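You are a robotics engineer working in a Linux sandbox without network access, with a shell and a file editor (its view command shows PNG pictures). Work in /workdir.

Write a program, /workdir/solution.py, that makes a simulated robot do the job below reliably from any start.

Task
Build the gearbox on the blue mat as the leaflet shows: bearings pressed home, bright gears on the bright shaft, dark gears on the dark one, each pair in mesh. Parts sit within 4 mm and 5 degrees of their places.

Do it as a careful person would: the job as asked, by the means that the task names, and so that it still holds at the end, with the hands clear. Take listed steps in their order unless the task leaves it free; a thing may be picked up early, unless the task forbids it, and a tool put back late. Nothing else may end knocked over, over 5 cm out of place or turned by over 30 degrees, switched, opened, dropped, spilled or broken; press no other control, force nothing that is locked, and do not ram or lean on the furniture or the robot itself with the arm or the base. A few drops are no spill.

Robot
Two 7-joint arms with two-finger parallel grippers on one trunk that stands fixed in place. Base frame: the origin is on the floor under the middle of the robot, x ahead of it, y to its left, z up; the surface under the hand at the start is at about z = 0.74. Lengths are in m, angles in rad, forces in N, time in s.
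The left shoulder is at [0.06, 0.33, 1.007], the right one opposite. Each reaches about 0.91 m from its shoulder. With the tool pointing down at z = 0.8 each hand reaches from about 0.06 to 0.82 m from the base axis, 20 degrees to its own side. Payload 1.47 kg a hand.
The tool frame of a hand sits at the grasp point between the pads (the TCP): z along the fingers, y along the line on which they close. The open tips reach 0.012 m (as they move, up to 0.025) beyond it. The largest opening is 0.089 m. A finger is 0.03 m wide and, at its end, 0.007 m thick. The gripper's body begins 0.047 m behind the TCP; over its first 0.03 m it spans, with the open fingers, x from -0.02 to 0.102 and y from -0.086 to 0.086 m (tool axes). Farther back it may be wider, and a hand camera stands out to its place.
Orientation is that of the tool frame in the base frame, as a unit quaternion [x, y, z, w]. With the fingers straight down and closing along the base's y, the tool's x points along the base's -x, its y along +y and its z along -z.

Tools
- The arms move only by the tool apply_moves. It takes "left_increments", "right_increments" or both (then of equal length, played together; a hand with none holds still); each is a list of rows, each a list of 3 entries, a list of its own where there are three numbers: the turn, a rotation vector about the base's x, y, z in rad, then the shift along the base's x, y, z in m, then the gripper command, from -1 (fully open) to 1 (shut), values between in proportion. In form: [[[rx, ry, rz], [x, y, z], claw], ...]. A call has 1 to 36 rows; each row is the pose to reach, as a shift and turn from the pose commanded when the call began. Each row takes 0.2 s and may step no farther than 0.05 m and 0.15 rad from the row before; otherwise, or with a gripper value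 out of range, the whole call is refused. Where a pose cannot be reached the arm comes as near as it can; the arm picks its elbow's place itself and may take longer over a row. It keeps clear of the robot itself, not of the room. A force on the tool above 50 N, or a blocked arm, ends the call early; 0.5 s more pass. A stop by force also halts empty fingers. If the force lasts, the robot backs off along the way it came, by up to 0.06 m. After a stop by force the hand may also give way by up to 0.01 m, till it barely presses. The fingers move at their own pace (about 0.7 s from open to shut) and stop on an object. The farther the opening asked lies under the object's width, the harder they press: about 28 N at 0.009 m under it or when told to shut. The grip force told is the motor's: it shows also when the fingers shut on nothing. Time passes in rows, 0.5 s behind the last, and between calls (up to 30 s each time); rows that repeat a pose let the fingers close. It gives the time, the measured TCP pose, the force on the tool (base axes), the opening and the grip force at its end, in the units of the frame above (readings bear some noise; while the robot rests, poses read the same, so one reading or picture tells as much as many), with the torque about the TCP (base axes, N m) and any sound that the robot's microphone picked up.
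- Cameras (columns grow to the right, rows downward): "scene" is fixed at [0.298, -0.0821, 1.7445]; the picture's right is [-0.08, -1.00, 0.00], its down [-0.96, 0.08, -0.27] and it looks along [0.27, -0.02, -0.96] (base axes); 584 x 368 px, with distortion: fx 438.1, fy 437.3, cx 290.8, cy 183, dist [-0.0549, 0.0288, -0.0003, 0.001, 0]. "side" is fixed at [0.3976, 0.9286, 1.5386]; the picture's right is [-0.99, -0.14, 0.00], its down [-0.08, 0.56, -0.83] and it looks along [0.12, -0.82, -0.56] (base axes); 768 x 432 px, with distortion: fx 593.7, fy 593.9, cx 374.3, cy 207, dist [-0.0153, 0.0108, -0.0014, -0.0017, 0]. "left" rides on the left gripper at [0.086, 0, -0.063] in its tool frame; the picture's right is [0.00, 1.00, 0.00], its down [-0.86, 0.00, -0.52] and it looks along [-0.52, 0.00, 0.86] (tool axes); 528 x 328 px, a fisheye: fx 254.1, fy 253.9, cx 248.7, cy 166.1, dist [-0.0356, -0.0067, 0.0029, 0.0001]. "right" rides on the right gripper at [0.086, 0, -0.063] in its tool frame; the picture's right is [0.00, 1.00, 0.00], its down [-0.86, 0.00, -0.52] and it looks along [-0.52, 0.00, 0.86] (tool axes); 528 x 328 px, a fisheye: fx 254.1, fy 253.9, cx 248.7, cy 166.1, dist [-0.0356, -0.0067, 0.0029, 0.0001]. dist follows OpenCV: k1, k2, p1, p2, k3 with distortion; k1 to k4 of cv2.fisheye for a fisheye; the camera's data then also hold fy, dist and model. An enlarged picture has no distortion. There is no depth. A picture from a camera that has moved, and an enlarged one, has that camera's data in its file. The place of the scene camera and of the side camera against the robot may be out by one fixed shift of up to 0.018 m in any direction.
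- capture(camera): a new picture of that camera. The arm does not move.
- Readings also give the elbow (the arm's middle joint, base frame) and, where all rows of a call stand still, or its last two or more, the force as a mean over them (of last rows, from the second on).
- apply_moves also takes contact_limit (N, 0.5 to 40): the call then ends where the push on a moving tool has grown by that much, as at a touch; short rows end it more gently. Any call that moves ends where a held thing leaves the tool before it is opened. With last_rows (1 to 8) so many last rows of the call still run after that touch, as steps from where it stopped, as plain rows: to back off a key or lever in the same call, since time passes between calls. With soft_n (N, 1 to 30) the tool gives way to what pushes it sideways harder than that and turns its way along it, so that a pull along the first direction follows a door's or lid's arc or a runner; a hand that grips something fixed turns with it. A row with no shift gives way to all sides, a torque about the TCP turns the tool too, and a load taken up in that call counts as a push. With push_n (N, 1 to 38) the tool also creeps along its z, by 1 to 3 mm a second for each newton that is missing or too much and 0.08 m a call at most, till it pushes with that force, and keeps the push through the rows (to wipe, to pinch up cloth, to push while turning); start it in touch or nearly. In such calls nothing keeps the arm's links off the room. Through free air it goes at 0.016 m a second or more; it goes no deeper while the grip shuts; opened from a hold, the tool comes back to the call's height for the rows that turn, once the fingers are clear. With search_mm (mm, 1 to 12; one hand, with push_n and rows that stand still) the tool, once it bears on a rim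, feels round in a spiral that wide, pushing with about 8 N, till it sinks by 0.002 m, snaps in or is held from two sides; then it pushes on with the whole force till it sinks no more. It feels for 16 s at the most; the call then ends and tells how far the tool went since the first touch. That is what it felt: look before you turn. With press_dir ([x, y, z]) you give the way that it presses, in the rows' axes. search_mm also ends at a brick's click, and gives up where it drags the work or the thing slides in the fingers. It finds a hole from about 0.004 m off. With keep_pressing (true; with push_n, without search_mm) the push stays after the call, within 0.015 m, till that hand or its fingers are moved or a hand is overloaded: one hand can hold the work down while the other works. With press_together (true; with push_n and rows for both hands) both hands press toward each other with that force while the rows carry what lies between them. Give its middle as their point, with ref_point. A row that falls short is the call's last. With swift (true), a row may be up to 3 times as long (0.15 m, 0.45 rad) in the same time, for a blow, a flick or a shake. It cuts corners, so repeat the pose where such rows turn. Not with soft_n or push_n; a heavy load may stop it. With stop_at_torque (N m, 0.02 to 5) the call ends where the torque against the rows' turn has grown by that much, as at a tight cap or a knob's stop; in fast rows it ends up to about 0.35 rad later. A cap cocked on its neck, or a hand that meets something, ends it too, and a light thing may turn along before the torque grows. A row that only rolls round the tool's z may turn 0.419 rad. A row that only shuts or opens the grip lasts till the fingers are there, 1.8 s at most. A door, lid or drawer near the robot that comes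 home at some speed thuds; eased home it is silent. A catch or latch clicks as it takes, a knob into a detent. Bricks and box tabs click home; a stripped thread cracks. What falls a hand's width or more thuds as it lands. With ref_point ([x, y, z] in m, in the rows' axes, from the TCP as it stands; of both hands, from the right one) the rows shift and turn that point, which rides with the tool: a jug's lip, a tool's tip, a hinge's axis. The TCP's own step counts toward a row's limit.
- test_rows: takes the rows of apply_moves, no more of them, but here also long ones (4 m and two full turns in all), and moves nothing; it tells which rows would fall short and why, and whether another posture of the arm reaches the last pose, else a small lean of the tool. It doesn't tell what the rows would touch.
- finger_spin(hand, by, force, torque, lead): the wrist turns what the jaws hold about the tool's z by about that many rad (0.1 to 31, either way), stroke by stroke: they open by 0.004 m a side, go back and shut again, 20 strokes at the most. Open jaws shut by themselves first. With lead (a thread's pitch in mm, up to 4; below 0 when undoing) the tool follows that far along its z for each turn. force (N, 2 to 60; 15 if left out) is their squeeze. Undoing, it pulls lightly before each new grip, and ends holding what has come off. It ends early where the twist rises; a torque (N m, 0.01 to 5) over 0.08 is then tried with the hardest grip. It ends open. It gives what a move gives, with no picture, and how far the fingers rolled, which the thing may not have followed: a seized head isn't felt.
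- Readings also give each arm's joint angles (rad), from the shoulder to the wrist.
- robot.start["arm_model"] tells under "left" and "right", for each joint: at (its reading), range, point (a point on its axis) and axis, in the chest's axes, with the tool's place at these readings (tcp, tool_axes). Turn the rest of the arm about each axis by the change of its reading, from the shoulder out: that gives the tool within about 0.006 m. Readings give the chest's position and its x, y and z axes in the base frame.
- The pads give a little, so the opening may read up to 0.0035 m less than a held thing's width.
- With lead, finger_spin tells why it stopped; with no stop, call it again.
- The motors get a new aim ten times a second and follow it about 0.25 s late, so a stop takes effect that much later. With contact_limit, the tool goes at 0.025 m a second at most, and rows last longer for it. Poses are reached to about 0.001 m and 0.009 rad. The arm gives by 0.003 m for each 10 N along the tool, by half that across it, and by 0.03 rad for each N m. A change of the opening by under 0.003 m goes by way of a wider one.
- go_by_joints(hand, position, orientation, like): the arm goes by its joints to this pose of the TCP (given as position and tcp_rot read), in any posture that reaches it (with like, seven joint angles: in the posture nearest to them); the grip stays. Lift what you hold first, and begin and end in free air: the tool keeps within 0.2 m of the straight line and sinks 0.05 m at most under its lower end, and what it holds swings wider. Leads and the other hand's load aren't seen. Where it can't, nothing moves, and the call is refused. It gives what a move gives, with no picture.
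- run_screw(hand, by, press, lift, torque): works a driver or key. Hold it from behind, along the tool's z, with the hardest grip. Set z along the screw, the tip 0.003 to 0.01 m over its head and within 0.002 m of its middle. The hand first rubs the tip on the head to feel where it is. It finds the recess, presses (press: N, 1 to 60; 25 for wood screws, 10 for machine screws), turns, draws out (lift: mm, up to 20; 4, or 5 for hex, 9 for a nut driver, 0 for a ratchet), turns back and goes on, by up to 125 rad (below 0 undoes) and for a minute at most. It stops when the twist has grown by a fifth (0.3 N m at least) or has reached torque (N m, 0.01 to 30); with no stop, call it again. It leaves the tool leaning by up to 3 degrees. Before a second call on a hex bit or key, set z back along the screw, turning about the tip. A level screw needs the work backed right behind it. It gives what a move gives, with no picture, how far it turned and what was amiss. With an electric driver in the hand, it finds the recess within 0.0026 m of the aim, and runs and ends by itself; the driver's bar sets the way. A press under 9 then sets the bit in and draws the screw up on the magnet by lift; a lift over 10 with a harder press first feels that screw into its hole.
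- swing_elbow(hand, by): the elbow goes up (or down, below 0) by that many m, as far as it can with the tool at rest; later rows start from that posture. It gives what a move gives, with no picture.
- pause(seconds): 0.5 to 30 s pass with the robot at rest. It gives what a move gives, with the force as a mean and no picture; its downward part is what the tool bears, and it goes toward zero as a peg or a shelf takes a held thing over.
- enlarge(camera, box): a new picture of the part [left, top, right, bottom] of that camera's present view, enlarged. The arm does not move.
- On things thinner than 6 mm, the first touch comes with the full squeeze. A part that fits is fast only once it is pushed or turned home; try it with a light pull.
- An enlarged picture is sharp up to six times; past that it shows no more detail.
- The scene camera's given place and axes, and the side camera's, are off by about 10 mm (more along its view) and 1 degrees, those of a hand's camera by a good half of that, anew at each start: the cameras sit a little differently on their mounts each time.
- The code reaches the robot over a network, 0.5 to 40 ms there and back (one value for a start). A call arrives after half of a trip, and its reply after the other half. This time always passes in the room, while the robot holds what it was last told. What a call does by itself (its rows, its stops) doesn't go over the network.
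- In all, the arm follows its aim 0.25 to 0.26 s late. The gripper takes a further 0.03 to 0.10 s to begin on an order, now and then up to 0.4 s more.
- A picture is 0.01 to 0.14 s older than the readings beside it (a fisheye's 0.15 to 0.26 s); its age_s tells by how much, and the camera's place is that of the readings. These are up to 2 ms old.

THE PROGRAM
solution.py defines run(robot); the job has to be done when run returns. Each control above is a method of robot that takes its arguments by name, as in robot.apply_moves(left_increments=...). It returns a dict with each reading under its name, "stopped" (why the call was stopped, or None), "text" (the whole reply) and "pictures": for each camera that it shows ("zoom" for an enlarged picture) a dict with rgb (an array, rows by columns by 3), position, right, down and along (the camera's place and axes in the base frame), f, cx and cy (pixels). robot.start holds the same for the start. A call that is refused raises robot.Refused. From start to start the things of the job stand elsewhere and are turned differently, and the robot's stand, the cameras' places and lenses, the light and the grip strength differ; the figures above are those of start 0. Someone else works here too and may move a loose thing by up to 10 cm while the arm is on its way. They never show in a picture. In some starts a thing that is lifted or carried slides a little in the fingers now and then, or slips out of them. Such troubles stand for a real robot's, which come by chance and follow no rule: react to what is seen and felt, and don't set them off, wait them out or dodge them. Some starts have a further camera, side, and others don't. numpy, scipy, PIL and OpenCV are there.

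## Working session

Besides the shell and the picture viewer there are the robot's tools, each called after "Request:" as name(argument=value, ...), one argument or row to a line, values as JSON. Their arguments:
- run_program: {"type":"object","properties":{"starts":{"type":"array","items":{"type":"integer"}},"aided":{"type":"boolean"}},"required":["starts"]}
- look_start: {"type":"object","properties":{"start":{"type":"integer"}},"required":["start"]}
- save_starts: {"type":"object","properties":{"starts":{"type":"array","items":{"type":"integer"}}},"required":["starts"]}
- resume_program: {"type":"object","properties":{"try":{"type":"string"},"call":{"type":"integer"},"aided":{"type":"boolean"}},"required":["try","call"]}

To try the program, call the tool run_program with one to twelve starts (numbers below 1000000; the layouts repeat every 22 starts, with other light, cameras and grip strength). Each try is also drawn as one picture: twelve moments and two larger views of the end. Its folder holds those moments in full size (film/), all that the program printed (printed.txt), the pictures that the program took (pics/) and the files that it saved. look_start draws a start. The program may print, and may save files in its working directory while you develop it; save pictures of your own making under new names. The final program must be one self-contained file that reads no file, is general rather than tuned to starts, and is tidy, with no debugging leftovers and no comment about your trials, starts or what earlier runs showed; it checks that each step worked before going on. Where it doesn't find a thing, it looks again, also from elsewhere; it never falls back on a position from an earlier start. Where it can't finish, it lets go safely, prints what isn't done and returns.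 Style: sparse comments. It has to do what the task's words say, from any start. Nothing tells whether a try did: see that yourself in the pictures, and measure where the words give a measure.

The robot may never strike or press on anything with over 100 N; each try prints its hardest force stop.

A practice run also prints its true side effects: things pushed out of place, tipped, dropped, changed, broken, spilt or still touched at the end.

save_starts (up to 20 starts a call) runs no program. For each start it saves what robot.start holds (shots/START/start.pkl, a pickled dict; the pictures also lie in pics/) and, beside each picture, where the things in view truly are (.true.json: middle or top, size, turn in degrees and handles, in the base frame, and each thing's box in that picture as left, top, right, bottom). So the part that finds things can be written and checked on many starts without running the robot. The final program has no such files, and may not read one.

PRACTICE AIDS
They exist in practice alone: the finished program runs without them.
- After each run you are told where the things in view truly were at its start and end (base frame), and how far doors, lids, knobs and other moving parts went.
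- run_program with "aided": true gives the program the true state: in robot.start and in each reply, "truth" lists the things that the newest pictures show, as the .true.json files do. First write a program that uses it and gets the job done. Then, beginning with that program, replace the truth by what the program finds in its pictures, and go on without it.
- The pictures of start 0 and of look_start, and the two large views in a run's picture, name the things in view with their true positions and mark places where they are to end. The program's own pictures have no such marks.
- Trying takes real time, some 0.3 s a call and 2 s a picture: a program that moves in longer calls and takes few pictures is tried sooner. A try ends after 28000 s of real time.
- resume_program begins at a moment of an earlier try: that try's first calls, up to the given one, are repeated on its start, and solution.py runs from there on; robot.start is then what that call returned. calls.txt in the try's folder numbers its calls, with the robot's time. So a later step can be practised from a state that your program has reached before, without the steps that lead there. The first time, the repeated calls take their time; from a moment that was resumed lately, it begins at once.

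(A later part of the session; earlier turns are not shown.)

Request:
run_program(
  starts=[1,4,5,6,8,10,11],
  aided=true,
)

```text
start 1: the program ran to its end; ended at 917 s after 554 calls; force stops 0; side effects: none; picture: runs/027_start1/film.png
truly, at the start (base frame, m): long bright shaft middle [0.716, -0.333, 0.796], turned -97.0 degrees; dark shaft middle [0.71, -0.378, 0.791], turned -97.0 degrees; short yellow-plated spindle middle [0.655, -0.412, 0.781], turned -178.0 degrees; shift drum middle [0.482, -0.377, 0.782], turned -75.0 degrees; bronze thrust collar middle [0.522, -0.323, 0.744], turned -173.0 degrees; bronze thrust collar middle [0.702, -0.238, 0.744], turned -39.0 degrees; hollow dowel middle [0.436, -0.266, 0.75], turned 107.0 degrees; bright red-ringed gear middle [0.619, 0.03, 0.746], turned 168.0 degrees; dark red-ringed gear middle [0.638, 0.141, 0.746], turned -94.0 degrees; bright yellow-ringed gear middle [0.42, 0.069, 0.746], turned 17.0 degrees; dark yellow-ringed gear middle [0.685, 0.051, 0.746], turned 175.0 degrees; bright green-ringed gear middle [0.732, 0.228, 0.746], turned -85.0 degrees; dark green-ringed gear middle [0.451, -0.17, 0.746], turned 72.0 degrees; bright blue-ringed gear middle [0.404, -0.007, 0.746], turned -12.0 degrees; dark blue-ringed gear middle [0.543, 0.075, 0.746], turned -87.0 degrees; white-ringed kick pinion middle [0.885, 0.173, 0.746], turned 24.0 degrees
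truly, at the end (base frame, m): long bright shaft middle [0.604, -0.13, 0.813], turned -96.0 degrees; dark shaft middle [0.604, -0.169, 0.808], turned -97.0 degrees; short yellow-plated spindle middle [0.631, -0.209, 0.793], turned -177.0 degrees; shift drum middle [0.654, -0.145, 0.804], turned -60.0 degrees; bronze thrust collar middle [0.604, -0.169, 0.837], turned -175.0 degrees; hollow dowel middle [0.563, -0.106, 0.795], turned -109.0 degrees; bronze thrust collar middle [0.604, -0.13, 0.837], turned -39.0 degrees; hollow dowel middle [0.659, -0.23, 0.795], turned 108.0 degrees; bright red-ringed gear middle [0.604, -0.13, 0.791], turned 162.0 degrees; dark red-ringed gear middle [0.604, -0.169, 0.791], turned -10.0 degrees; bright yellow-ringed gear middle [0.604, -0.13, 0.803], turned 4.0 degrees; dark yellow-ringed gear middle [0.604, -0.17, 0.803], turned -163.0 degrees; bright green-ringed gear middle [0.604, -0.13, 0.815], turned 40.0 degrees; dark green-ringed gear middle [0.604, -0.17, 0.815], turned 93.0 degrees; bright blue-ringed gear middle [0.604, -0.13, 0.827], turned -15.0 degrees; dark blue-ringed gear middle [0.604, -0.17, 0.827], turned -87.0 degrees
The bright red gear: the fingers did not close on it.
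The kick pinion: the right arm was stopped on its way: stopped (right hand): the held thing left the tool; the commanded pose is now the measured one.
The bright yellow gear: the right arm was stopped on its way: stopped (right hand): the held thing left the tool; the commanded pose is now the measured one.
The bright green gear: the left arm was stopped on its way: stopped (left hand): the held thing left the tool; the commanded pose is now the measured one.
The bright green gear: the fingers met something on the way down.
The bright green gear: the fingers met something on the way down.
The bright green gear: the fingers met something on the way down.
The gearbox is built.

start 4: the program ran to its end; ended at 238 s after 76 calls; force stops 0; side effects: none; picture: runs/027_start4/film.png
truly, at the start (base frame, m): long bright shaft middle [0.682, -0.339, 0.796], turned -94.0 degrees; dark shaft middle [0.679, -0.385, 0.791], turned -94.0 degrees; short yellow-plated spindle middle [0.57, -0.364, 0.771], turned 143.0 degrees; shift drum middle [0.725, -0.255, 0.782], turned -119.0 degrees; bronze thrust collar middle [0.858, -0.473, 0.744], turned 64.0 degrees; hollow dowel middle [0.507, -0.278, 0.75], turned 157.0 degrees; bronze thrust collar middle [0.389, -0.168, 0.744], turned -162.0 degrees; hollow dowel middle [0.665, -0.253, 0.75], turned -156.0 degrees; bright red-ringed gear middle [0.49, -0.04, 0.746], turned 179.0 degrees; dark red-ringed gear middle [0.632, 0.014, 0.746], turned -103.0 degrees; bright yellow-ringed gear middle [0.587, 0.092, 0.746], turned -24.0 degrees; dark yellow-ringed gear middle [0.865, 0.17, 0.746], turned -163.0 degrees; bright green-ringed gear middle [0.403, 0.102, 0.746], turned -28.0 degrees; dark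 green-ringed gear middle [0.779, 0.167, 0.746], turned 155.0 degrees; bright blue-ringed gear middle [0.722, -0.134, 0.746], turned -53.0 degrees; dark blue-ringed gear middle [0.381, 0.241, 0.746], turned 126.0 degrees
truly, at the end (base frame, m): long bright shaft middle [0.682, -0.339, 0.796], turned -94.0 degrees; dark shaft middle [0.679, -0.385, 0.791], turned -94.0 degrees; short yellow-plated spindle middle [0.57, -0.364, 0.771], turned 143.0 degrees; shift drum middle [0.725, -0.255, 0.782], turned -119.0 degrees; bronze thrust collar middle [0.858, -0.473, 0.744], turned 64.0 degrees; hollow dowel middle [0.507, -0.278, 0.75], turned 157.0 degrees; bronze thrust collar middle [0.389, -0.168, 0.744], turned -162.0 degrees; hollow dowel middle [0.665, -0.253, 0.75], turned -156.0 degrees; bright red-ringed gear middle [0.49, -0.04, 0.746], turned 179.0 degrees; dark red-ringed gear middle [0.632, 0.014, 0.746], turned -103.0 degrees; bright yellow-ringed gear middle [0.587, 0.092, 0.746], turned -24.0 degrees; dark yellow-ringed gear middle [0.865, 0.17, 0.746], turned -163.0 degrees; bright green-ringed gear middle [0.403, 0.102, 0.746], turned -28.0 degrees; dark green-ringed gear middle [0.779, 0.167, 0.746], turned 155.0 degrees; bright blue-ringed gear middle [0.722, -0.134, 0.746], turned -53.0 degrees; dark blue-ringed gear middle [0.381, 0.241, 0.746], turned 126.0 degrees
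Stopped: the right arm found no way. Not fitted: bearing, bearing, bright shaft, dark shaft, spindle, bright red gear, dark red gear, kick pinion, bright yellow gear, dark yellow gear, bright green gear, dark green gear, bright blue gear, dark blue gear, collar, collar, shift drum, dowel, dowel.

start 5: the program ran to its end; ended at 1548 s after 558 calls; force stops 0; side effects: none; picture: runs/027_start5/film.png
truly, at the start (base frame, m): long bright shaft middle [0.719, -0.236, 0.796], turned -88.0 degrees; dark shaft middle [0.72, -0.282, 0.791], turned -88.0 degrees; short yellow-plated spindle middle [0.584, -0.26, 0.771], turned -107.0 degrees; shift drum middle [0.525, -0.306, 0.782], turned -61.0 degrees; bronze thrust collar middle [0.47, 0.009, 0.744], turned -104.0 degrees; hollow dowel middle [0.521, -0.423, 0.75], turned 41.0 degrees; bronze thrust collar middle [0.837, -0.392, 0.744], turned 113.0 degrees; bright red-ringed gear middle [0.823, 0.182, 0.746], turned -53.0 degrees; dark red-ringed gear middle [0.618, 0.177, 0.746], turned -119.0 degrees; bright yellow-ringed gear middle [0.456, -0.085, 0.746], turned 40.0 degrees; dark yellow-ringed gear middle [0.376, 0.173, 0.746], turned -106.0 degrees; bright green-ringed gear middle [0.586, 0.256, 0.746], turned -7.0 degrees; dark green-ringed gear middle [0.724, 0.122, 0.746], turned -160.0 degrees; bright blue-ringed gear middle [0.5, -0.19, 0.746], turned 5.0 degrees; dark blue-ringed gear middle [0.547, 0.063, 0.746], turned -174.0 degrees; white-ringed kick pinion middle [0.628, 0.065, 0.746], turned 136.0 degrees
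truly, at the end (base frame, m): long bright shaft middle [0.604, -0.08, 0.813], turned -88.0 degrees; dark shaft middle [0.604, -0.119, 0.808], turned -88.0 degrees; short yellow-plated spindle middle [0.632, -0.158, 0.793], turned -103.0 degrees; shift drum middle [0.525, -0.306, 0.782], turned -61.0 degrees; bronze thrust collar middle [0.47, 0.009, 0.744], turned -104.0 degrees; hollow dowel middle [0.521, -0.423, 0.75], turned 41.0 degrees; bronze thrust collar middle [0.837, -0.392, 0.744], turned 113.0 degrees; hollow dowel middle [0.775, -0.421, 0.75], turned -103.0 degrees; bright red-ringed gear middle [0.605, -0.08, 0.791], turned -26.0 degrees; dark red-ringed gear middle [0.604, -0.119, 0.791], turned -97.0 degrees; bright yellow-ringed gear middle [0.456, -0.085, 0.746], turned 40.0 degrees; dark yellow-ringed gear middle [0.376, 0.173, 0.746], turned -106.0 degrees; bright green-ringed gear middle [0.586, 0.256, 0.746], turned -7.0 degrees; dark green-ringed gear middle [0.724, 0.122, 0.746], turned -160.0 degrees; bright blue-ringed gear middle [0.5, -0.19, 0.746], turned 5.0 degrees; dark blue-ringed gear middle [0.547, 0.063, 0.746], turned -174.0 degrees
The kick pinion: the right arm was stopped on its way: stopped (right hand): the held thing left the tool; the commanded pose is now the measured one.
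The kick pinion: the right arm was stopped on its way: stopped (right hand): the held thing left the tool; the commanded pose is now the measured one.
The kick pinion: the right arm was stopped on its way: stopped (right hand): the held thing left the tool; the commanded pose is now the measured one.
The kick pinion: it was not found.
The kick pinion: it was not found.
The kick pinion: it was not found.
The kick pinion: it was not found.
The kick pinion: it was not found.
The kick pinion: it was not found.
The kick pinion: it was not found.
Stopped: the kick pinion could not be fitted. Not fitted: kick pinion, bright yellow gear, dark yellow gear, bright green gear, dark green gear, bright blue gear, dark blue gear, collar, collar, shift drum, dowel, dowel.

start 6: the program ran to its end; ended at 777 s after 469 calls; force stops 0; side effects: none; picture: runs/027_start6/film.png
truly, at the start (base frame, m): long bright shaft middle [0.715, -0.313, 0.796], turned -90.0 degrees; dark shaft middle [0.715, -0.359, 0.791], turned -90.0 degrees; short yellow-plated spindle middle [0.46, -0.416, 0.771], turned -132.0 degrees; shift drum middle [0.602, -0.338, 0.782], turned -121.0 degrees; bronze thrust collar middle [0.426, -0.186, 0.744], turned 175.0 degrees; bronze thrust collar middle [0.459, -0.233, 0.744], turned 125.0 degrees; hollow dowel middle [0.422, -0.391, 0.75], turned 153.0 degrees; bright red-ringed gear middle [0.618, 0.218, 0.746], turned -100.0 degrees; dark red-ringed gear middle [0.535, 0.154, 0.746], turned -91.0 degrees; bright yellow-ringed gear middle [0.416, 0.053, 0.746], turned -137.0 degrees; dark yellow-ringed gear middle [0.69, 0.099, 0.746], turned 136.0 degrees; bright green-ringed gear middle [0.784, 0.138, 0.746], turned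 -97.0 degrees; dark green-ringed gear middle [0.736, 0.019, 0.746], turned -76.0 degrees; bright blue-ringed gear middle [0.431, -0.047, 0.746], turned -40.0 degrees; dark blue-ringed gear middle [0.525, 0.035, 0.746], turned -6.0 degrees; white-ringed kick pinion middle [0.69, 0.183, 0.746], turned 14.0 degrees
truly, at the end (base frame, m): long bright shaft middle [0.604, -0.13, 0.813], turned -90.0 degrees; dark shaft middle [0.604, -0.169, 0.808], turned -89.0 degrees; short yellow-plated spindle middle [0.631, -0.208, 0.793], turned -125.0 degrees; shift drum middle [0.654, -0.145, 0.804], turned -158.0 degrees; bronze thrust collar middle [0.604, -0.169, 0.837], turned 175.0 degrees; hollow dowel middle [0.563, -0.106, 0.795], turned 32.0 degrees; bronze thrust collar middle [0.604, -0.129, 0.837], turned 126.0 degrees; hollow dowel middle [0.659, -0.23, 0.795], turned 160.0 degrees; bright red-ringed gear middle [0.604, -0.129, 0.791], turned 135.0 degrees; dark red-ringed gear middle [0.604, -0.169, 0.791], turned -115.0 degrees; bright yellow-ringed gear middle [0.604, -0.13, 0.803], turned -157.0 degrees; dark yellow-ringed gear middle [0.604, -0.169, 0.803], turned -126.0 degrees; bright green-ringed gear middle [0.604, -0.13, 0.815], turned -90.0 degrees; dark green-ringed gear middle [0.604, -0.169, 0.815], turned -39.0 degrees; bright blue-ringed gear middle [0.604, -0.13, 0.827], turned -44.0 degrees; dark blue-ringed gear middle [0.604, -0.169, 0.827], turned 16.0 degrees
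The dowel: it sits badly in the fingers.
The gearbox is built.

start 8: the program ran to its end; ended at 727 s after 438 calls; force stops 0; side effects: none; picture: runs/027_start8/film.png
truly, at the start (base frame, m): long bright shaft middle [0.73, -0.264, 0.796], turned -100.0 degrees; dark shaft middle [0.722, -0.31, 0.791], turned -100.0 degrees; short yellow-plated spindle middle [0.581, -0.245, 0.771], turned 49.0 degrees; shift drum middle [0.505, -0.297, 0.782], turned -71.0 degrees; bronze thrust collar middle [0.364, -0.164, 0.744], turned -127.0 degrees; hollow dowel middle [0.61, -0.418, 0.75], turned -39.0 degrees; bronze thrust collar middle [0.536, -0.414, 0.744], turned 75.0 degrees; hollow dowel middle [0.695, -0.137, 0.75], turned -141.0 degrees; bright red-ringed gear middle [0.856, 0.137, 0.746], turned -68.0 degrees; dark red-ringed gear middle [0.384, 0.193, 0.746], turned -160.0 degrees; bright yellow-ringed gear middle [0.682, 0.009, 0.746], turned 169.0 degrees; dark yellow-ringed gear middle [0.437, -0.088, 0.746], turned 20.0 degrees; bright green-ringed gear middle [0.52, 0.022, 0.746], turned -179.0 degrees; dark green-ringed gear middle [0.53, -0.127, 0.746], turned 82.0 degrees; bright blue-ringed gear middle [0.596, 0.142, 0.746], turned -124.0 degrees; dark blue-ringed gear middle [0.394, 0.008, 0.746], turned 159.0 degrees
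truly, at the end (base frame, m): long bright shaft middle [0.604, -0.13, 0.813], turned -100.0 degrees; dark shaft middle [0.604, -0.17, 0.808], turned -100.0 degrees; short yellow-plated spindle middle [0.631, -0.208, 0.793], turned 49.0 degrees; shift drum middle [0.654, -0.145, 0.804], turned -108.0 degrees; bronze thrust collar middle [0.604, -0.13, 0.837], turned -127.0 degrees; hollow dowel middle [0.659, -0.23, 0.795], turned -38.0 degrees; bronze thrust collar middle [0.604, -0.17, 0.837], turned 60.0 degrees; hollow dowel middle [0.563, -0.106, 0.795], turned -81.0 degrees; bright red-ringed gear middle [0.604, -0.13, 0.791], turned -54.0 degrees; dark red-ringed gear middle [0.604, -0.169, 0.791], turned -152.0 degrees; bright yellow-ringed gear middle [0.604, -0.13, 0.803], turned 170.0 degrees; dark yellow-ringed gear middle [0.604, -0.169, 0.803], turned -40.0 degrees; bright green-ringed gear middle [0.604, -0.13, 0.815], turned 173.0 degrees; dark green-ringed gear middle [0.604, -0.169, 0.815], turned 14.0 degrees; bright blue-ringed gear middle [0.604, -0.13, 0.827], turned -157.0 degrees; dark blue-ringed gear middle [0.604, -0.169, 0.827], turned 105.0 degrees
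The gearbox is built.

start 10: the program ran to its end; ended at 390 s after 213 calls; force stops 0; side effects: kick pinion is still touched; picture: runs/027_start10/film.png
truly, at the start (base frame, m): long bright shaft middle [0.725, -0.273, 0.796], turned -93.0 degrees; dark shaft middle [0.723, -0.319, 0.791], turned -93.0 degrees; short yellow-plated spindle middle [0.501, -0.258, 0.771], turned 131.0 degrees; shift drum middle [0.718, -0.192, 0.782], turned -165.0 degrees; bronze thrust collar middle [0.597, -0.393, 0.744], turned -55.0 degrees; hollow dowel middle [0.559, -0.47, 0.75], turned 95.0 degrees; bronze thrust collar middle [0.9, -0.394, 0.744], turned 178.0 degrees; hollow dowel middle [0.527, -0.375, 0.75], turned 177.0 degrees; bright red-ringed gear middle [0.552, -0.256, 0.746], turned -126.0 degrees; dark red-ringed gear middle [0.568, 0.181, 0.746], turned -29.0 degrees; bright yellow-ringed gear middle [0.717, -0.135, 0.746], turned 26.0 degrees; dark yellow-ringed gear middle [0.461, -0.06, 0.746], turned 33.0 degrees; bright green-ringed gear middle [0.683, 0.015, 0.746], turned -82.0 degrees; dark green-ringed gear middle [0.852, 0.134, 0.746], turned -169.0 degrees; bright blue-ringed gear middle [0.477, 0.024, 0.746], turned -111.0 degrees; dark blue-ringed gear middle [0.561, 0.083, 0.746], turned -11.0 degrees
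truly, at the end (base frame, m): long bright shaft middle [0.604, -0.13, 0.813], turned -93.0 degrees; dark shaft middle [0.604, -0.169, 0.808], turned -90.0 degrees; short yellow-plated spindle middle [0.632, -0.208, 0.793], turned 124.0 degrees; shift drum middle [0.718, -0.192, 0.782], turned -165.0 degrees; bronze thrust collar middle [0.597, -0.393, 0.744], turned -55.0 degrees; hollow dowel middle [0.559, -0.47, 0.75], turned 95.0 degrees; bronze thrust collar middle [0.9, -0.394, 0.744], turned 178.0 degrees; hollow dowel middle [0.527, -0.375, 0.75], turned 177.0 degrees; bright red-ringed gear middle [0.604, -0.13, 0.791], turned -88.0 degrees; dark red-ringed gear middle [0.604, -0.169, 0.791], turned 13.0 degrees; bright yellow-ringed gear middle [0.717, -0.135, 0.746], turned 26.0 degrees; dark yellow-ringed gear middle [0.461, -0.06, 0.746], turned 33.0 degrees; bright green-ringed gear middle [0.683, 0.015, 0.746], turned -82.0 degrees; dark green-ringed gear middle [0.852, 0.134, 0.746], turned -169.0 degrees; bright blue-ringed gear middle [0.477, 0.024, 0.746], turned -111.0 degrees; dark blue-ringed gear middle [0.561, 0.083, 0.746], turned -11.0 degrees
The kick pinion: no clear way for the left arm.
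While putting a part down: no clear way for the left arm.
While putting a part down: no clear way for the left arm.
While putting a part down: no clear way for the left arm.
While putting a part down: no clear way for the left arm.
Stopped: a part could not be put down. Not fitted: kick pinion, bright yellow gear, dark yellow gear, bright green gear, dark green gear, bright blue gear, dark blue gear, collar, collar, shift drum, dowel, dowel.
While putting a part down: no clear way for the left arm.
While putting a part down: no clear way for the left arm.
While putting a part down: no clear way for the left arm.
While putting a part down: no clear way for the left arm.
The hands could not be withdrawn: a part could not be put down.

start 11: the program ran to its end; ended at 1571 s after 566 calls; force stops 0; side effects: yellow main gear on the floor; picture: runs/027_start11/film.png
truly, at the start (base frame, m): long bright shaft middle [0.733, -0.225, 0.796], turned -88.0 degrees; dark shaft middle [0.735, -0.271, 0.791], turned -88.0 degrees; short yellow-plated spindle middle [0.739, -0.129, 0.771], turned -149.0 degrees; shift drum middle [0.548, -0.316, 0.782], turned -146.0 degrees; bronze thrust collar middle [0.512, -0.204, 0.744], turned -87.0 degrees; hollow dowel middle [0.546, -0.412, 0.75], turned 95.0 degrees; bronze thrust collar middle [0.607, -0.358, 0.744], turned 13.0 degrees; hollow dowel middle [0.507, -0.157, 0.75], turned -167.0 degrees; bright red-ringed gear middle [0.519, -0.077, 0.746], turned 156.0 degrees; dark red-ringed gear middle [0.406, 0.065, 0.746], turned -20.0 degrees; bright yellow-ringed gear middle [0.777, 0.267, 0.746], turned 22.0 degrees; dark yellow-ringed gear middle [0.499, 0.061, 0.746], turned -129.0 degrees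; bright green-ringed gear middle [0.683, 0.108, 0.746], turned 36.0 degrees; dark green-ringed gear middle [0.452, 0.279, 0.746], turned 150.0 degrees; bright blue-ringed gear middle [0.43, -0.034, 0.746], turned -127.0 degrees; dark blue-ringed gear middle [0.608, 0.078, 0.746], turned -1.0 degrees
truly, at the end (base frame, m): long bright shaft middle [0.604, -0.08, 0.813], turned -86.0 degrees; dark shaft middle [0.604, -0.119, 0.808], turned -88.0 degrees; short yellow-plated spindle middle [0.632, -0.158, 0.793], turned -149.0 degrees; shift drum middle [0.548, -0.316, 0.782], turned -146.0 degrees; bronze thrust collar middle [0.512, -0.204, 0.744], turned -87.0 degrees; hollow dowel middle [0.546, -0.412, 0.75], turned 95.0 degrees; bronze thrust collar middle [0.607, -0.358, 0.744], turned 13.0 degrees; hollow dowel middle [0.507, -0.157, 0.75], turned -167.0 degrees; bright red-ringed gear middle [0.604, -0.08, 0.791], turned 169.0 degrees; dark red-ringed gear middle [0.604, -0.119, 0.791], turned -48.0 degrees; bright yellow-ringed gear middle [-1.176, -0.163, 0.017], turned -179.0 degrees; dark yellow-ringed gear middle [0.499, 0.061, 0.746], turned -129.0 degrees; bright green-ringed gear middle [0.683, 0.108, 0.746], turned 36.0 degrees; dark green-ringed gear middle [0.452, 0.279, 0.746], turned 150.0 degrees; bright blue-ringed gear middle [0.43, -0.034, 0.746], turned -127.0 degrees; dark blue-ringed gear middle [0.608, 0.078, 0.746], turned -1.0 degrees
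The bright red gear: the fingers did not close on it.
The bright yellow gear: the left arm was stopped on its way: stopped (left hand): the held thing left the tool; the commanded pose is now the measured one.
The bright yellow gear: the left arm was stopped on its way: stopped (left hand): the held thing left the tool; the commanded pose is now the measured one.
The bright yellow gear: it was not found.
The bright yellow gear: it was not found.
The bright yellow gear: it was not found.
The bright yellow gear: it was not found.
The bright yellow gear: it was not found.
The bright yellow gear: it was not found.
The bright yellow gear: it was not found.
The bright yellow gear: it was not found.
Stopped: the bright yellow gear could not be fitted. Not fitted: bright yellow gear, dark yellow gear, bright green gear, dark green gear, bright blue gear, dark blue gear, collar, collar, shift drum, dowel, dowel.
```

```bash
cd /workdir; tail -12 runs/027_start4/log.txt | cut -c1-420; echo; grep -n "STEP kick" -A12 runs/027_start10/log.txt | cut -c1-260 | head -20; echo;  grep -v "joints\|case offset" runs/027_start11/log.txt | grep "STEP bright yellow" -A14 | cut -c1-230 | head -48
```

```text
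218s #66 p29 loose bearing(562,-242)0.88 bblue(722,-132)0.82 dowel(507,-278)0.70 bred(489,-39)0.53 dowel(665,-252)0.63 shiftdrum(725,-254)0.59 dred(632,15)0.78 spindle(570,-364)0.74 bshaft(683,-338)0.70 dshaft(680,-384)0.63 bgreen(402,102)0.76 byellow(586,94)0.58 dblue(381,241)0.70 dgreen(780,166)0.92 dyellow(866,168)0.91 bearing(469,-369)0.84 collar(389,-168)0.88 collar(725,65)0.47 collar(859,-472)0.98
218s #66 p29 search 21 0.04 ['kick pinion'] 0
218s #66 p29 combed kickpinion~@[ 688.1 -361.7  796.3]ax[ 0.85 -0.05  0.53] s0.04x4
227s #68 p30 loose bearing(562,-242)0.88 bblue(722,-132)0.82 dowel(507,-278)0.70 bred(489,-39)0.53 dowel(665,-252)0.63 shiftdrum(725,-254)0.59 dred(632,15)0.78 spindle(570,-364)0.74 bshaft(683,-338)0.70 dshaft(680,-384)0.63 bgreen(404,103)0.76 byellow(586,94)0.58 dblue(381,242)0.70 dgreen(780,166)0.92 dyellow(866,168)0.91 bearing(469,-369)0.84 collar(389,-168)0.88 collar(725,65)0.47 collar(859,-472)0.98
227s #68 p30 search 22 0.04 ['kick pinion'] 0
227s #68 p30 combed kickpinion~@[190.9 162.7 757.5]ax[-0.96 -0.    0.27] s0.31x1 kickpinion~@[381.8  45.  761.6]ax[0.14 0.99 0.  ] s0.00x3 kickpinion@[403.7 102.9 746. ] s0.00x4
227s #68 p30 refused 3 [ 0.98  0.18 -0.03  1.83  0.28  1.16 -1.72] [ 1.26  0.17  0.    2.01  0.    0.96 -1.29] it found no way there; nothing moved
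233s #69 p30 refused 2 [ 1.08  0.17  0.02  1.92  0.13  1.06 -1.5 ] [ 1.26  0.17  0.    2.01  0.    0.96 -1.29] it found no way there; nothing moved
234s #70 p30 refused 1 [ 1.13  0.17  0.05  1.97  0.06  1.   -1.4 ] [ 1.26  0.17  0.    2.01  0.    0.96 -1.29] it found no way there; nothing moved
236s #71 p30 refused 0 [ 1.16  0.17  0.07  1.99  0.02  0.98 -1.34] [ 1.26  0.17  0.    2.01  0.    0.96 -1.29] it found no way there; nothing moved
236s #71 p30 PRINT Stopped: the right arm found no way. Not fitted: bearing, bearing, bright shaft, dark shaft, spindle, bright red gear, dark red gear, kick pinion, bright yellow gear, dark yellow gear, bright green gear, dark green gear, bright blue gear, dark blue gear, collar, collar, shift drum, dowel, dowel.
238s #72 p30 END real 456.81 cpu 133.95 MB 404

123:351s #187 p66 STEP kick pinion 0
124-358s #190 p67 loose dyellow(461,-61)0.84 bblue(477,24)0.78 shiftdrum(716,-192)0.64 byellow(717,-134)0.63 bgreen(682,17)0.65 collar(596,-392)0.91 dowel(559,-470)0.64 dowel(526,-374)0.58 dblue(561,82)0.84 dgreen(854,134)0.88 kickpinion(767,180)0.93 collar(89
125-358s #190 p67 plan kickpinion@[767.  180.1 745.9] s0.93x2 left c3.3 [c0.2 yaw0.39 p0.12 o53 d0.0] [c0.1 yaw0.39 p0.12 o47 d0.0] held[ 0.  0. 26.] p0.12 out[0. 0.] to [ 468. -150.  740.] t0.00
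126-364s #193 p68 hover kickpinion@[767.4 180.  745.9] s0.83x1 [ 0.37 -0.12  0.02]
127-364s #193 p68 joints [ 0.01  0.   -0.02  0.    0.02  0.   -0.  ] [ 0.28  1.07 -0.1   1.    0.02  0.97 -2.52]
128-368s #195 p68 gripped 42.70 42.80 [-0.7  0.   0.4] [ 0.28  1.07 -0.09  1.    0.01  0.97 -2.51]
129-368s #196 p69 held [ 0.11 -0.   -0.13] look 0.87 [-0.29  0.02  0.45] -0.08
130-370s #197 p69 PRINT The kick pinion: no clear way for the left arm.
131-372s #199 p70 load 0.87 0.87 0.89 [-0.02 -0.05  0.07] 0.11
132-372s #199 p70 replanned [c0.1 yaw0.39 p0.12 o47 d0.0] kickpinion@[ 468.1 -150.2  745.9]
133-372s #199 p70 PRINT While putting a part down: no clear way for the left arm.
134-375s #201 p71 load 0.87 0.88 0.89 [ 0.07 -0.04 -0.04] 0.12
135-375s #201 p71 replanned [c0.1 yaw0.39 p0.12 o47 d0.0] kickpinion@[ 468.1 -150.2  745.9]

442s #236 p85 STEP bright yellow gear 0
448s #239 p86 loose dyellow(499,61)0.95 collar(513,-204)0.94 bblue(430,-34)0.86 dowel(507,-157)0.67 dblue(608,78)0.82 bgreen(684,107)0.62 collar(607,-357)0.96 dowel(546,-412)0.73 shiftdrum(547,-315)0.62 dgreen(452,279)0.66 byellow
448s #239 p86 plan byellow@[777.8 266.5 746.1] s0.62x2 left c3.3 [c0.2 yaw0.13 p0.12 o44 d0.0] [c0.1 yaw0.13 p0.12 o38 d0.0] held[ 0.  0. 27.] p0.12 out[0. 0.] to [ 478. -100.  740.] t0.00
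455s #242 p87 hover byellow@[778.1 267.1 746.2] s0.77x1 [0.29 0.55 0.14]
459s #244 p87 gripped 33.60 33.80 [0.6 0.2 1.1] [ 0.09  1.04  0.01  1.06 -0.04  0.93 -2.89]
459s #245 p88   truth bright yellow-ringed gear [ 2.22 -0.14 -1.04] tilt 0
459s #245 p88 held [ 1.35 -0.   -1.13] look 0.61 [-0.97  0.05  0.6 ] 0.00
462s #246 p88 replanned [c0.3 yaw0.13 p0.12 o38 d1.5] byellow@[ 478.1 -100.5  746.1]
463s #247 p88 PRINT The bright yellow gear: the left arm was stopped on its way: stopped (left hand): the held thing left the tool; the commanded pose is now the measured one.
464s #248 p88 STEP bright yellow gear 1
464s #248 p88 search 0 1.00 ['bright yellow gear'] 0
468s #250 p89 loose dyellow(499,61)0.95 collar(513,-204)0.94 bblue(430,-34)0.86 dowel(507,-157)0.67 dblue(608,78)0.82 bgreen(684,107)0.64 collar(607,-357)0.96 dowel(546,-412)0.73 shiftdrum(547,-315)0.62 dgreen(452,279)0.66 byellow
470s #252 p90 loose dyellow(499,61)0.95 collar(513,-204)0.94 bblue(430,-34)0.86 dowel(507,-157)0.67 dblue(608,78)0.82 bgreen(684,107)0.64 collar(607,-357)0.96 dowel(546,-412)0.73 shiftdrum(547,-315)0.62 dgreen(452,279)0.66 byellow
470s #252 p90 plan byellow@[779.8 266.9 746.1] s0.68x2 left c3.3 [c0.2 yaw0.13 p0.12 o44 d0.0] [c0.1 yaw0.13 p0.12 o38 d0.0] held[ 0.  0. 27.] p0.12 out[0. 0.] to [ 478. -100.  740.] t0.00
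478s #255 p91 hover byellow@[780.  267.6 746.2] s0.77x1 [0.12 0.68 0.14]
482s #257 p91 gripped 33.30 33.80 [-0.2  0.5 -0.3] [ 0.09  1.04  0.    1.05 -0.04  0.93 -2.9 ]
482s #258 p92 held [-0.45  0.   -0.04] look 0.63 [-1.13  0.03  0.27] 0.14
487s #261 p92 PRINT The bright yellow gear: the left arm was stopped on its way: stopped (left hand): the held thing left the tool; the commanded pose is now the measured one.
487s #262 p92 STEP bright yellow gear 2
487s #262 p92 search 0 1.00 ['bright yellow gear'] 0
492s #265 p93 loose dyellow(497,61)0.95 collar(513,-204)0.94 bblue(429,-34)0.87 dowel(507,-157)0.68 dblue(606,80)0.80 bgreen(684,107)0.64 collar(607,-357)0.96 dowel(546,-412)0.73 shiftdrum(547,-315)0.62 dgreen(452,279)0.66
492s #265 p93 search 1 0.58 ['bright yellow gear'] 0
498s #267 p94 loose dyellow(497,61)0.95 collar(512,-204)0.94 bblue(429,-34)0.87 dowel(507,-157)0.69 dblue(605,80)0.80 bgreen(684,107)0.64 collar(607,-357)0.96 dowel(546,-412)0.73 shiftdrum(547,-315)0.62 dgreen(452,279)0.66
498s #267 p94 search 2 0.50 ['bright yellow gear'] 0
498s #267 p94 combed byellow@[ 590.9 -133.5  844.1]ax[ 0.58 -0.15  0.8 ] s0.06x2
498s #267 p94 combed byellow~@[627.3 -21.3 794.8]ax[0.25 0.82 0.52] s0.10x2
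516s #269 p95 loose dyellow(497,61)0.95 collar(512,-204)0.94 bblue(429,-34)0.87 dowel(507,-157)0.68 dblue(606,78)0.81 bgreen(682,109)0.65 collar(607,-357)0.96 dowel(546,-412)0.73 shiftdrum(547,-315)0.62 dgreen(452,279)0.66
516s #269 p95 search 3 0.38 ['bright yellow gear'] 0
516s #269 p95 combed
527s #271 p96 loose dyellow(499,61)0.95 collar(512,-204)0.94 bblue(431,-34)0.87 dowel(507,-157)0.68 dblue(608,80)0.81 bgreen(682,109)0.65 collar(607,-357)0.96 dowel(546,-412)0.73 shiftdrum(547,-315)0.62 dgreen(451,280)0.75
527s #271 p96 search 4 0.32 ['bright yellow gear'] 0
527s #271 p96 combed
534s #273 p97 loose dyellow(499,61)0.95 collar(511,-203)0.94 bblue(431,-34)0.87 dowel(506,-156)0.69 dblue(608,80)0.81 bgreen(682,109)0.65 collar(607,-357)0.96 dowel(546,-412)0.75 shiftdrum(547,-315)0.64 dgreen(451,280)0.75 dowel(5
--
736s #323 p120 STEP bright yellow gear 3
736s #323 p120 search 0 1.00 ['bright yellow gear'] 0
741s #325 p121 loose dyellow(497,61)0.95 collar(512,-204)0.94 bblue(429,-34)0.87 dowel(507,-157)0.70 dblue(606,80)0.84 bgreen(684,108)0.69 collar(606,-358)0.96 dowel(545,-412)0.76 shiftdrum(546,-316)0.66 dgreen(452,279)0.74
741s #325 p121 search 1 0.58 ['bright yellow gear'] 0
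746s #327 p122 loose dyellow(497,61)0.95 collar(513,-204)0.94 bblue(429,-34)0.87 dowel(507,-157)0.70 dblue(606,80)0.83 bgreen(684,108)0.69 collar(606,-358)0.96 dowel(545,-412)0.76 shiftdrum(546,-316)0.66 dgreen(452,279)0.74
746s #327 p122 search 2 0.50 ['bright yellow gear'] 0
746s #327 p122 combed byellow~@[527.4  -8.5 757.2]ax[1.   0.05 0.  ] s0.07x2 byellow@[ 636.6 -136.   812.5]ax[ 0.44 -0.18  0.88] s0.06x2
746s #327 p122 combed
761s #329 p123 loose dyellow(497,61)0.95 collar(513,-204)0.94 bblue(429,-34)0.87 dowel(507,-157)0.70 dblue(606,79)0.84 bgreen(681,109)0.69 collar(606,-358)0.96 dowel(545,-412)0.76 shiftdrum(546,-316)0.66 dgreen(452,279)0.74
761s #329 p123 search 3 0.37 ['bright yellow gear'] 0
761s #329 p123 combed byellow~@[ 633.6 -145.6  836.4]ax[0.91 0.19 0.36] s0.09x2
772s #331 p124 loose dyellow(497,61)0.95 collar(511,-204)0.94 bblue(429,-34)0.87 dowel(505,-157)0.70 dblue(606,79)0.84 bgreen(681,109)0.69 collar(607,-358)0.96 dowel(546,-412)0.76 shiftdrum(547,-315)0.66 dgreen(452,279)0.74 dowel(
772s #331 p124 search 4 0.32 ['bright yellow gear'] 0
772s #331 p124 combed byellow~@[ 546.9 -165.7  793.1]ax[-0.02  1.    0.06] s0.06x3 byellow~@[ 540.5 -161.7  762.4]ax[-0.   -0.98  0.18] s0.05x4
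```

```bash
cd /workdir && grep -v "joints\|case offset\| loose " runs/027_start5/log.txt | grep "STEP kick" -A12 | cut -c1-230 | head -52; echo;  grep -v "joints\|case offset\| loose " runs/027_start1/log.txt | grep "left the tool" -B3 -A3| cut -c1-200
```

```text
347s #198 p69 STEP kick pinion 0
350s #200 p70 plan kickpinion@[627.9  64.  746.2] s0.95x3 right c1.0 [c0.0 yaw4.32 p-0.00 o53 d0.0] [c1.0 yaw4.97 p-0.00 o47 d7.5] held[ 0.  0. 26.] p0.00 out[0. 0.] to [ 631. -160.  785.] t0.00
361s #203 p71 hover kickpinion@[627.8  63.6 746.2] s0.86x1 [-0.14 -0.35  0.06]
365s #205 p71 gripped 42.80 42.80 [ 0.4  0.1 -0.6] [ 0.59  1.02  0.03  1.06 -0.02  1.06 -0.56]
365s #206 p72 held [1.39 0.   0.27] look 0.85 [-0.57  0.12  0.47] -0.27
369s #208 p72 PRINT The kick pinion: the right arm was stopped on its way: stopped (right hand): the held thing left the tool; the commanded pose is now the measured one.
370s #209 p72 STEP kick pinion 1
370s #209 p72 search 0 1.00 ['kick pinion'] 0
375s #213 p74 plan kickpinion@[620.   69.1 746.2] s0.96x2 right c0.9 [c0.0 yaw4.58 p-0.00 o53 d0.0] [c0.9 yaw4.97 p-0.00 o47 d7.5] held[ 0.  0. 26.] p0.00 out[0. 0.] to [ 631. -160.  785.] t0.00
386s #216 p75 hover kickpinion@[620.1  68.8 746.2] s0.85x1 [ 0.01 -0.27  0.06]
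391s #218 p75 gripped 42.80 42.80 [ 0.8  0.2 -0.1] [ 0.6   1.02  0.03  1.07 -0.03  1.06 -0.81]
391s #219 p76 held [ 0.15 -0.    1.26] look 0.77 [-0.56  0.09  0.36] -0.29
395s #221 p76 PRINT The kick pinion: the right arm was stopped on its way: stopped (right hand): the held thing left the tool; the commanded pose is now the measured one.
396s #222 p76   > apply_moves stopped in row 1 (right hand): the held thing left the tool; the commanded pose is now the measured one []
396s #222 p76 STEP kick pinion 2
396s #222 p76 search 0 1.00 ['kick pinion'] 0
398s #224 p77 search 1 0.58 ['kick pinion'] 0
403s #226 p78 search 2 0.48 ['kick pinion'] 0
403s #226 p78 combed kickpinion@[470.9   7.1 743.7] s0.26x2 kickpinion~@[676.  -31.6 761.8]ax[0.03 1.   0.  ] s0.04x2
403s #226 p78 combed kickpinion@[471.    7.2 743.7] s0.27x2 kickpinion~@[ 627.2 -132.6  844.9]ax[ 0.79  0.61 -0.  ] s0.12x2
427s #232 p81 examined kickpinion@[471.    7.2 743.7] s0.27x2 -> kickpinion@[470.6   7.6 743.7] s0.19x3 kickpinion@[470.6   7.4 746.2] s0.12x3
427s #232 p81 search 3 0.48 ['kick pinion'] 0
429s #234 p82 search 4 0.40 ['kick pinion'] 0
429s #234 p82 combed kickpinion@[470.    7.6 742.4]ax[ 0.03 -0.04  1.  ] s0.29x3 kickpinion~@[515.3 -26.2 761.8]ax[-0.49  0.87  0.  ] s0.00x2
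438s #236 p83 search 5 0.34 ['kick pinion'] 0
438s #236 p83 combed kickpinion~@[ 779.8 -139.   761.8]ax[1.   0.09 0.  ] s0.00x2
449s #238 p84 search 6 0.28 ['kick pinion'] 0
--
593s #276 p99 STEP kick pinion 3
593s #276 p99 search 0 1.00 ['kick pinion'] 0
594s #278 p100 search 1 0.56 ['kick pinion'] 0
600s #280 p101 search 2 0.46 ['kick pinion'] 0
600s #280 p101 combed kickpinion@[469.5   6.9 744.7]ax[ 0.18 -0.04  0.98] s0.30x2 kickpinion~@[639.8 -45.8 810.2]ax[-0.8   0.59  0.11] s0.05x2 kickpinion@[724.7 121.6 746.2] s0.00x2
600s #280 p101 combed kickpinion@[471.6   6.7 746.2] s0.25x2 kickpinion~@[ 597.2 -133.2  849.7]ax[-0.29 -0.7   0.65] s0.07x2
626s #286 p104 examined kickpinion@[469.5   6.9 744.7]ax[ 0.18 -0.04  0.98] s0.30x2 -> kickpinion@[469.    7.  744.7]ax[ 0.18 -0.04  0.98] s0.09x3 kickpinion@[469.8   8.1 742.8]ax[ 0.09 -0.11  0.99] s0.17x3
626s #286 p104 search 3 0.46 ['kick pinion'] 0
629s #288 p105 search 4 0.39 ['kick pinion'] 0
629s #288 p105 combed kickpinion~@[ 545.6 -159.   778.8]ax[0.04 1.   0.  ] s0.06x2 kickpinion~@[ 603.5 -122.3  813.5]ax[-0.62 -0.06  0.78] s0.00x2
641s #290 p106 search 5 0.32 ['kick pinion'] 0
641s #290 p106 combed kickpinion~@[779.5 102.  772.1]ax[0.97 0.07 0.25] s0.05x2
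650s #292 p107 search 6 0.27 ['kick pinion'] 0
--
818s #336 p127 STEP kick pinion 4
818s #336 p127 search 0 1.00 ['kick pinion'] 1
829s #338 p128 search 1 0.57 ['kick pinion'] 1
836s #340 p129 search 2 0.47 ['kick pinion'] 1
839s #342 p130 search 3 0.45 ['kick pinion'] 1
845s #344 p131 search 4 0.44 ['kick pinion'] 0
845s #344 p131 combed kickpinion@[470.2   7.9 742.7]ax[ 0.04 -0.1   0.99] s0.22x4 kickpinion@[470.   10.2 746.2] s0.04x4 kickpinion~@[527.4   6.5 757.6]ax[-0.82  0.2   0.54] s0.01x4
845s #344 p131 combed kickpinion@[470.1   7.9 742.7]ax[ 0.05 -0.09  0.99] s0.22x4 kickpinion~@[540.5 -29.7 761.8]ax[0.07 1.   0.  ] s0.09x2
845s #344 p131 combed kickpinion@[470.2   8.  742.7]ax[ 0.04 -0.1   0.99] s0.22x4
845s #344 p131 combed kickpinion@[470.8   7.5 743.3] s0.28x4 kickpinion~@[ 628.  -163.   798.2]ax[0.18 0.72 0.67] s0.24x1 kickpinion~@[670.3   4.3 778.8]ax[-0.  1.  0.] s0.03x2

391s #207 p73 hover kickpinion@[470.1 -83.8 746.7] s0.87x1 [ 0.17 -0.67  0.45]
395s #209 p73 gripped 42.60 42.80 [-0.6 -0.4  0.1] [ 0.52  0.37  0.02  2.21 -0.02  0.56 -0.1 ]
395s #210 p74 held [ 1.03 -0.   -0.12] look 0.87 [-0.73 -0.12  0.22] 0.04
398s #212 p74 PRINT The kick pinion: the right arm was stopped on its way: stopped (right hand): the held thing left the tool; the commanded pose is now the measured one.
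399s #213 p74 STEP kick pinion 2
399s #213 p74 search 0 1.00 ['kick pinion'] 0
402s #217 p76 plan kickpinion@[457.  -46.5 746.2] s0.95x2 right c1.0 [c0.0 yaw3.80 p-0.00 o53 d0.0] [c1.0 yaw4.97 p-0.00 o47 d7.5] held[ 0.  0. 26.] p0.00 out[0. 0.] to [ 632. -209.  785.] t0.00
--
444s #238 p83 hover byellow@[420.1  67.9 746.6] s0.80x1 [ 0.33 -0.35  0.39]
448s #240 p83 gripped 33.60 33.80 [ 0.1 -0.4 -0.6] [ 0.83  0.51  0.    1.97 -0.01  0.66 -1.38]
448s #241 p84 held [-0.28  0.    0.03] look 0.60 [-0.86 -0.18  0.41] 0.03
451s #243 p84 PRINT The bright yellow gear: the right arm was stopped on its way: stopped (right hand): the held thing left the tool; the commanded pose is now the measured one.
452s #244 p84 STEP bright yellow gear 1
452s #244 p84 search 0 1.00 ['bright yellow gear'] 0
456s #248 p86 plan byellow@[447.8 101.  746.2] s0.78x2 right c0.0 [c0.0 yaw5.76 p-0.00 o44 d0.0] [c0.0 yaw5.50 p-0.00 o38 d0.0] held[ 0.  0. 27.] p0.00 out[0. 0.] to [ 604. -130.  797.] t0.00
--
527s #291 p101   truth bright green-ringed gear [2.74 0.06 2.48] tilt 1
527s #291 p101 held [1.65 0.   1.91] look 0.60 [-1.11 -0.05  0.62] -0.02
529s #292 p101 replanned [c0.0 yaw2.75 p0.00 o44 d0.0] bgreen@[468.3 -71.2 746.2]
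533s #294 p101 PRINT The bright green gear: the left arm was stopped on its way: stopped (left hand): the held thing left the tool; the commanded pose is now the measured one.
535s #295 p101 STEP bright green gear 1
535s #295 p101 search 0 1.00 ['bright green gear'] 0
540s #298 p102 search 1 0.59 ['bright green gear'] 0
```

```bash
cd /workdir && ls runs/027_start5/film | head -30; grep -v "joints\|case offset\| loose \|combed\|search" runs/027_start5/log.txt | sed -n '/STEP kick pinion 2/,$p' | cut -c1-230 | head -24; grep -n "go_by_joints" runs/027_start5/calls.txt | sed -n 40,46p | cut -c1-250
```

```text
00_0s.png
01_41s.png
02_82s.png
03_159s.png
04_226s.png
05_317s.png
06_478s.png
07_695s.png
08_930s.png
09_1163s.png
10_1365s.png
11_1548s.png
396s #222 p76 STEP kick pinion 2
427s #232 p81 examined kickpinion@[471.    7.2 743.7] s0.27x2 -> kickpinion@[470.6   7.6 743.7] s0.19x3 kickpinion@[470.6   7.4 746.2] s0.12x3
546s #266 p97 examined kickpinion@[610.9  -6.  782.1]ax[-0.05 -0.23  0.97] s0.83x2 -> kickpinion@[611.   -5.9 782.1]ax[-0.05 -0.23  0.97] s0.81x3 None
546s #266 p97 plan kickpinion@[611.   -5.9 782.1]ax[-0.05 -0.23  0.97] s0.81x3 right c3.7 [c2.7 yaw4.50 p0.02 o48 d0.0] [c1.0 yaw4.58 p0.25 o47 d6.0] held[ 9.  0. 29.] p0.25 out[0. 0.] to [ 631. -160.  785.] t0.00
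581s #269 p98 hover kickpinion@[610.9  -6.6 782.2]ax[-0.05 -0.23  0.97] s0.63x1 [-0.11 -0.7   0.06]
586s #270 p98 short [ 0.24 -1.34 -3.35] [ 0.52  0.74  0.01  1.44 -0.02  0.98 -0.82]
589s #272 p98   > apply_moves stopped in row 1 (right hand): the held thing left the tool; the commanded pose is now the measured one []
589s #272 p98 gripped 42.90 42.80 [ 1.3 -0.1  2.5] [ 0.52  0.74  0.01  1.45 -0.02  0.96 -0.82]
589s #273 p99 held [ 1.07 -0.   -2.59] look 0.86 [-1.45  0.01  1.15] 1.62
592s #274 p99 replanned [c1.2 yaw4.58 p0.25 o47 d7.5] kickpinion@[ 631.5 -159.7  791.2]
592s #275 p99 PRINT The kick pinion: the right arm was stopped on its way: stopped (right hand): the held thing left the tool; the commanded pose is now the measured one.
593s #276 p99 STEP kick pinion 3
626s #286 p104 examined kickpinion@[469.5   6.9 744.7]ax[ 0.18 -0.04  0.98] s0.30x2 -> kickpinion@[469.    7.  744.7]ax[ 0.18 -0.04  0.98] s0.09x3 kickpinion@[469.8   8.1 742.8]ax[ 0.09 -0.11  0.99] s0.17x3
792s #328 p124 examined kickpinion@[470.5   7.1 746.2] s0.23x3 -> kickpinion@[470.5   7.6 746.2] s0.12x3 kickpinion@[470.6   7.2 742.8] s0.23x3
818s #336 p127 PRINT The kick pinion: it was not found.
818s #336 p127 STEP kick pinion 4
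879s #350 p134 examined kickpinion@[470.8   7.5 743.3] s0.28x4 -> kickpinion@[470.2   7.  743.3] s0.14x3 kickpinion@[470.5   7.6 743.2] s0.18x3
950s #374 p145 examined kickpinion~@[ 628.  -163.   798.2]ax[0.18 0.72 0.67] s0.24x1 -> kickpinion~@[ 624.9 -160.9  798.2]ax[0.19 0.72 0.67] s0.03x3 None
956s #376 p146 PRINT The kick pinion: it was not found.
956s #376 p146 STEP kick pinion 5
1054s #402 p158 examined kickpinion@[470.4   7.3 743.2] s0.29x4 -> kickpinion@[470.6   7.5 743.2] s0.20x3 kickpinion@[470.8   7.5 746.2] s0.12x3
1092s #414 p163 PRINT The kick pinion: it was not found.
1092s #414 p163 STEP kick pinion 6
1188s #442 p176 examined kickpinion@[469.6   7.5 746.2] s0.19x4 -> kickpinion@[469.7   7.3 746.2] s0.14x3 kickpinion@[470.2   7.  746.2] s0.13x3
147:147 251.6 s go_by_joints
148:148 255.4 s go_by_joints
151:151 263.8 s go_by_joints
157:157 272.6 s go_by_joints
158:158 274.9 s go_by_joints
159:159 278.9 s go_by_joints
164:164 287.9 s go_by_joints
```

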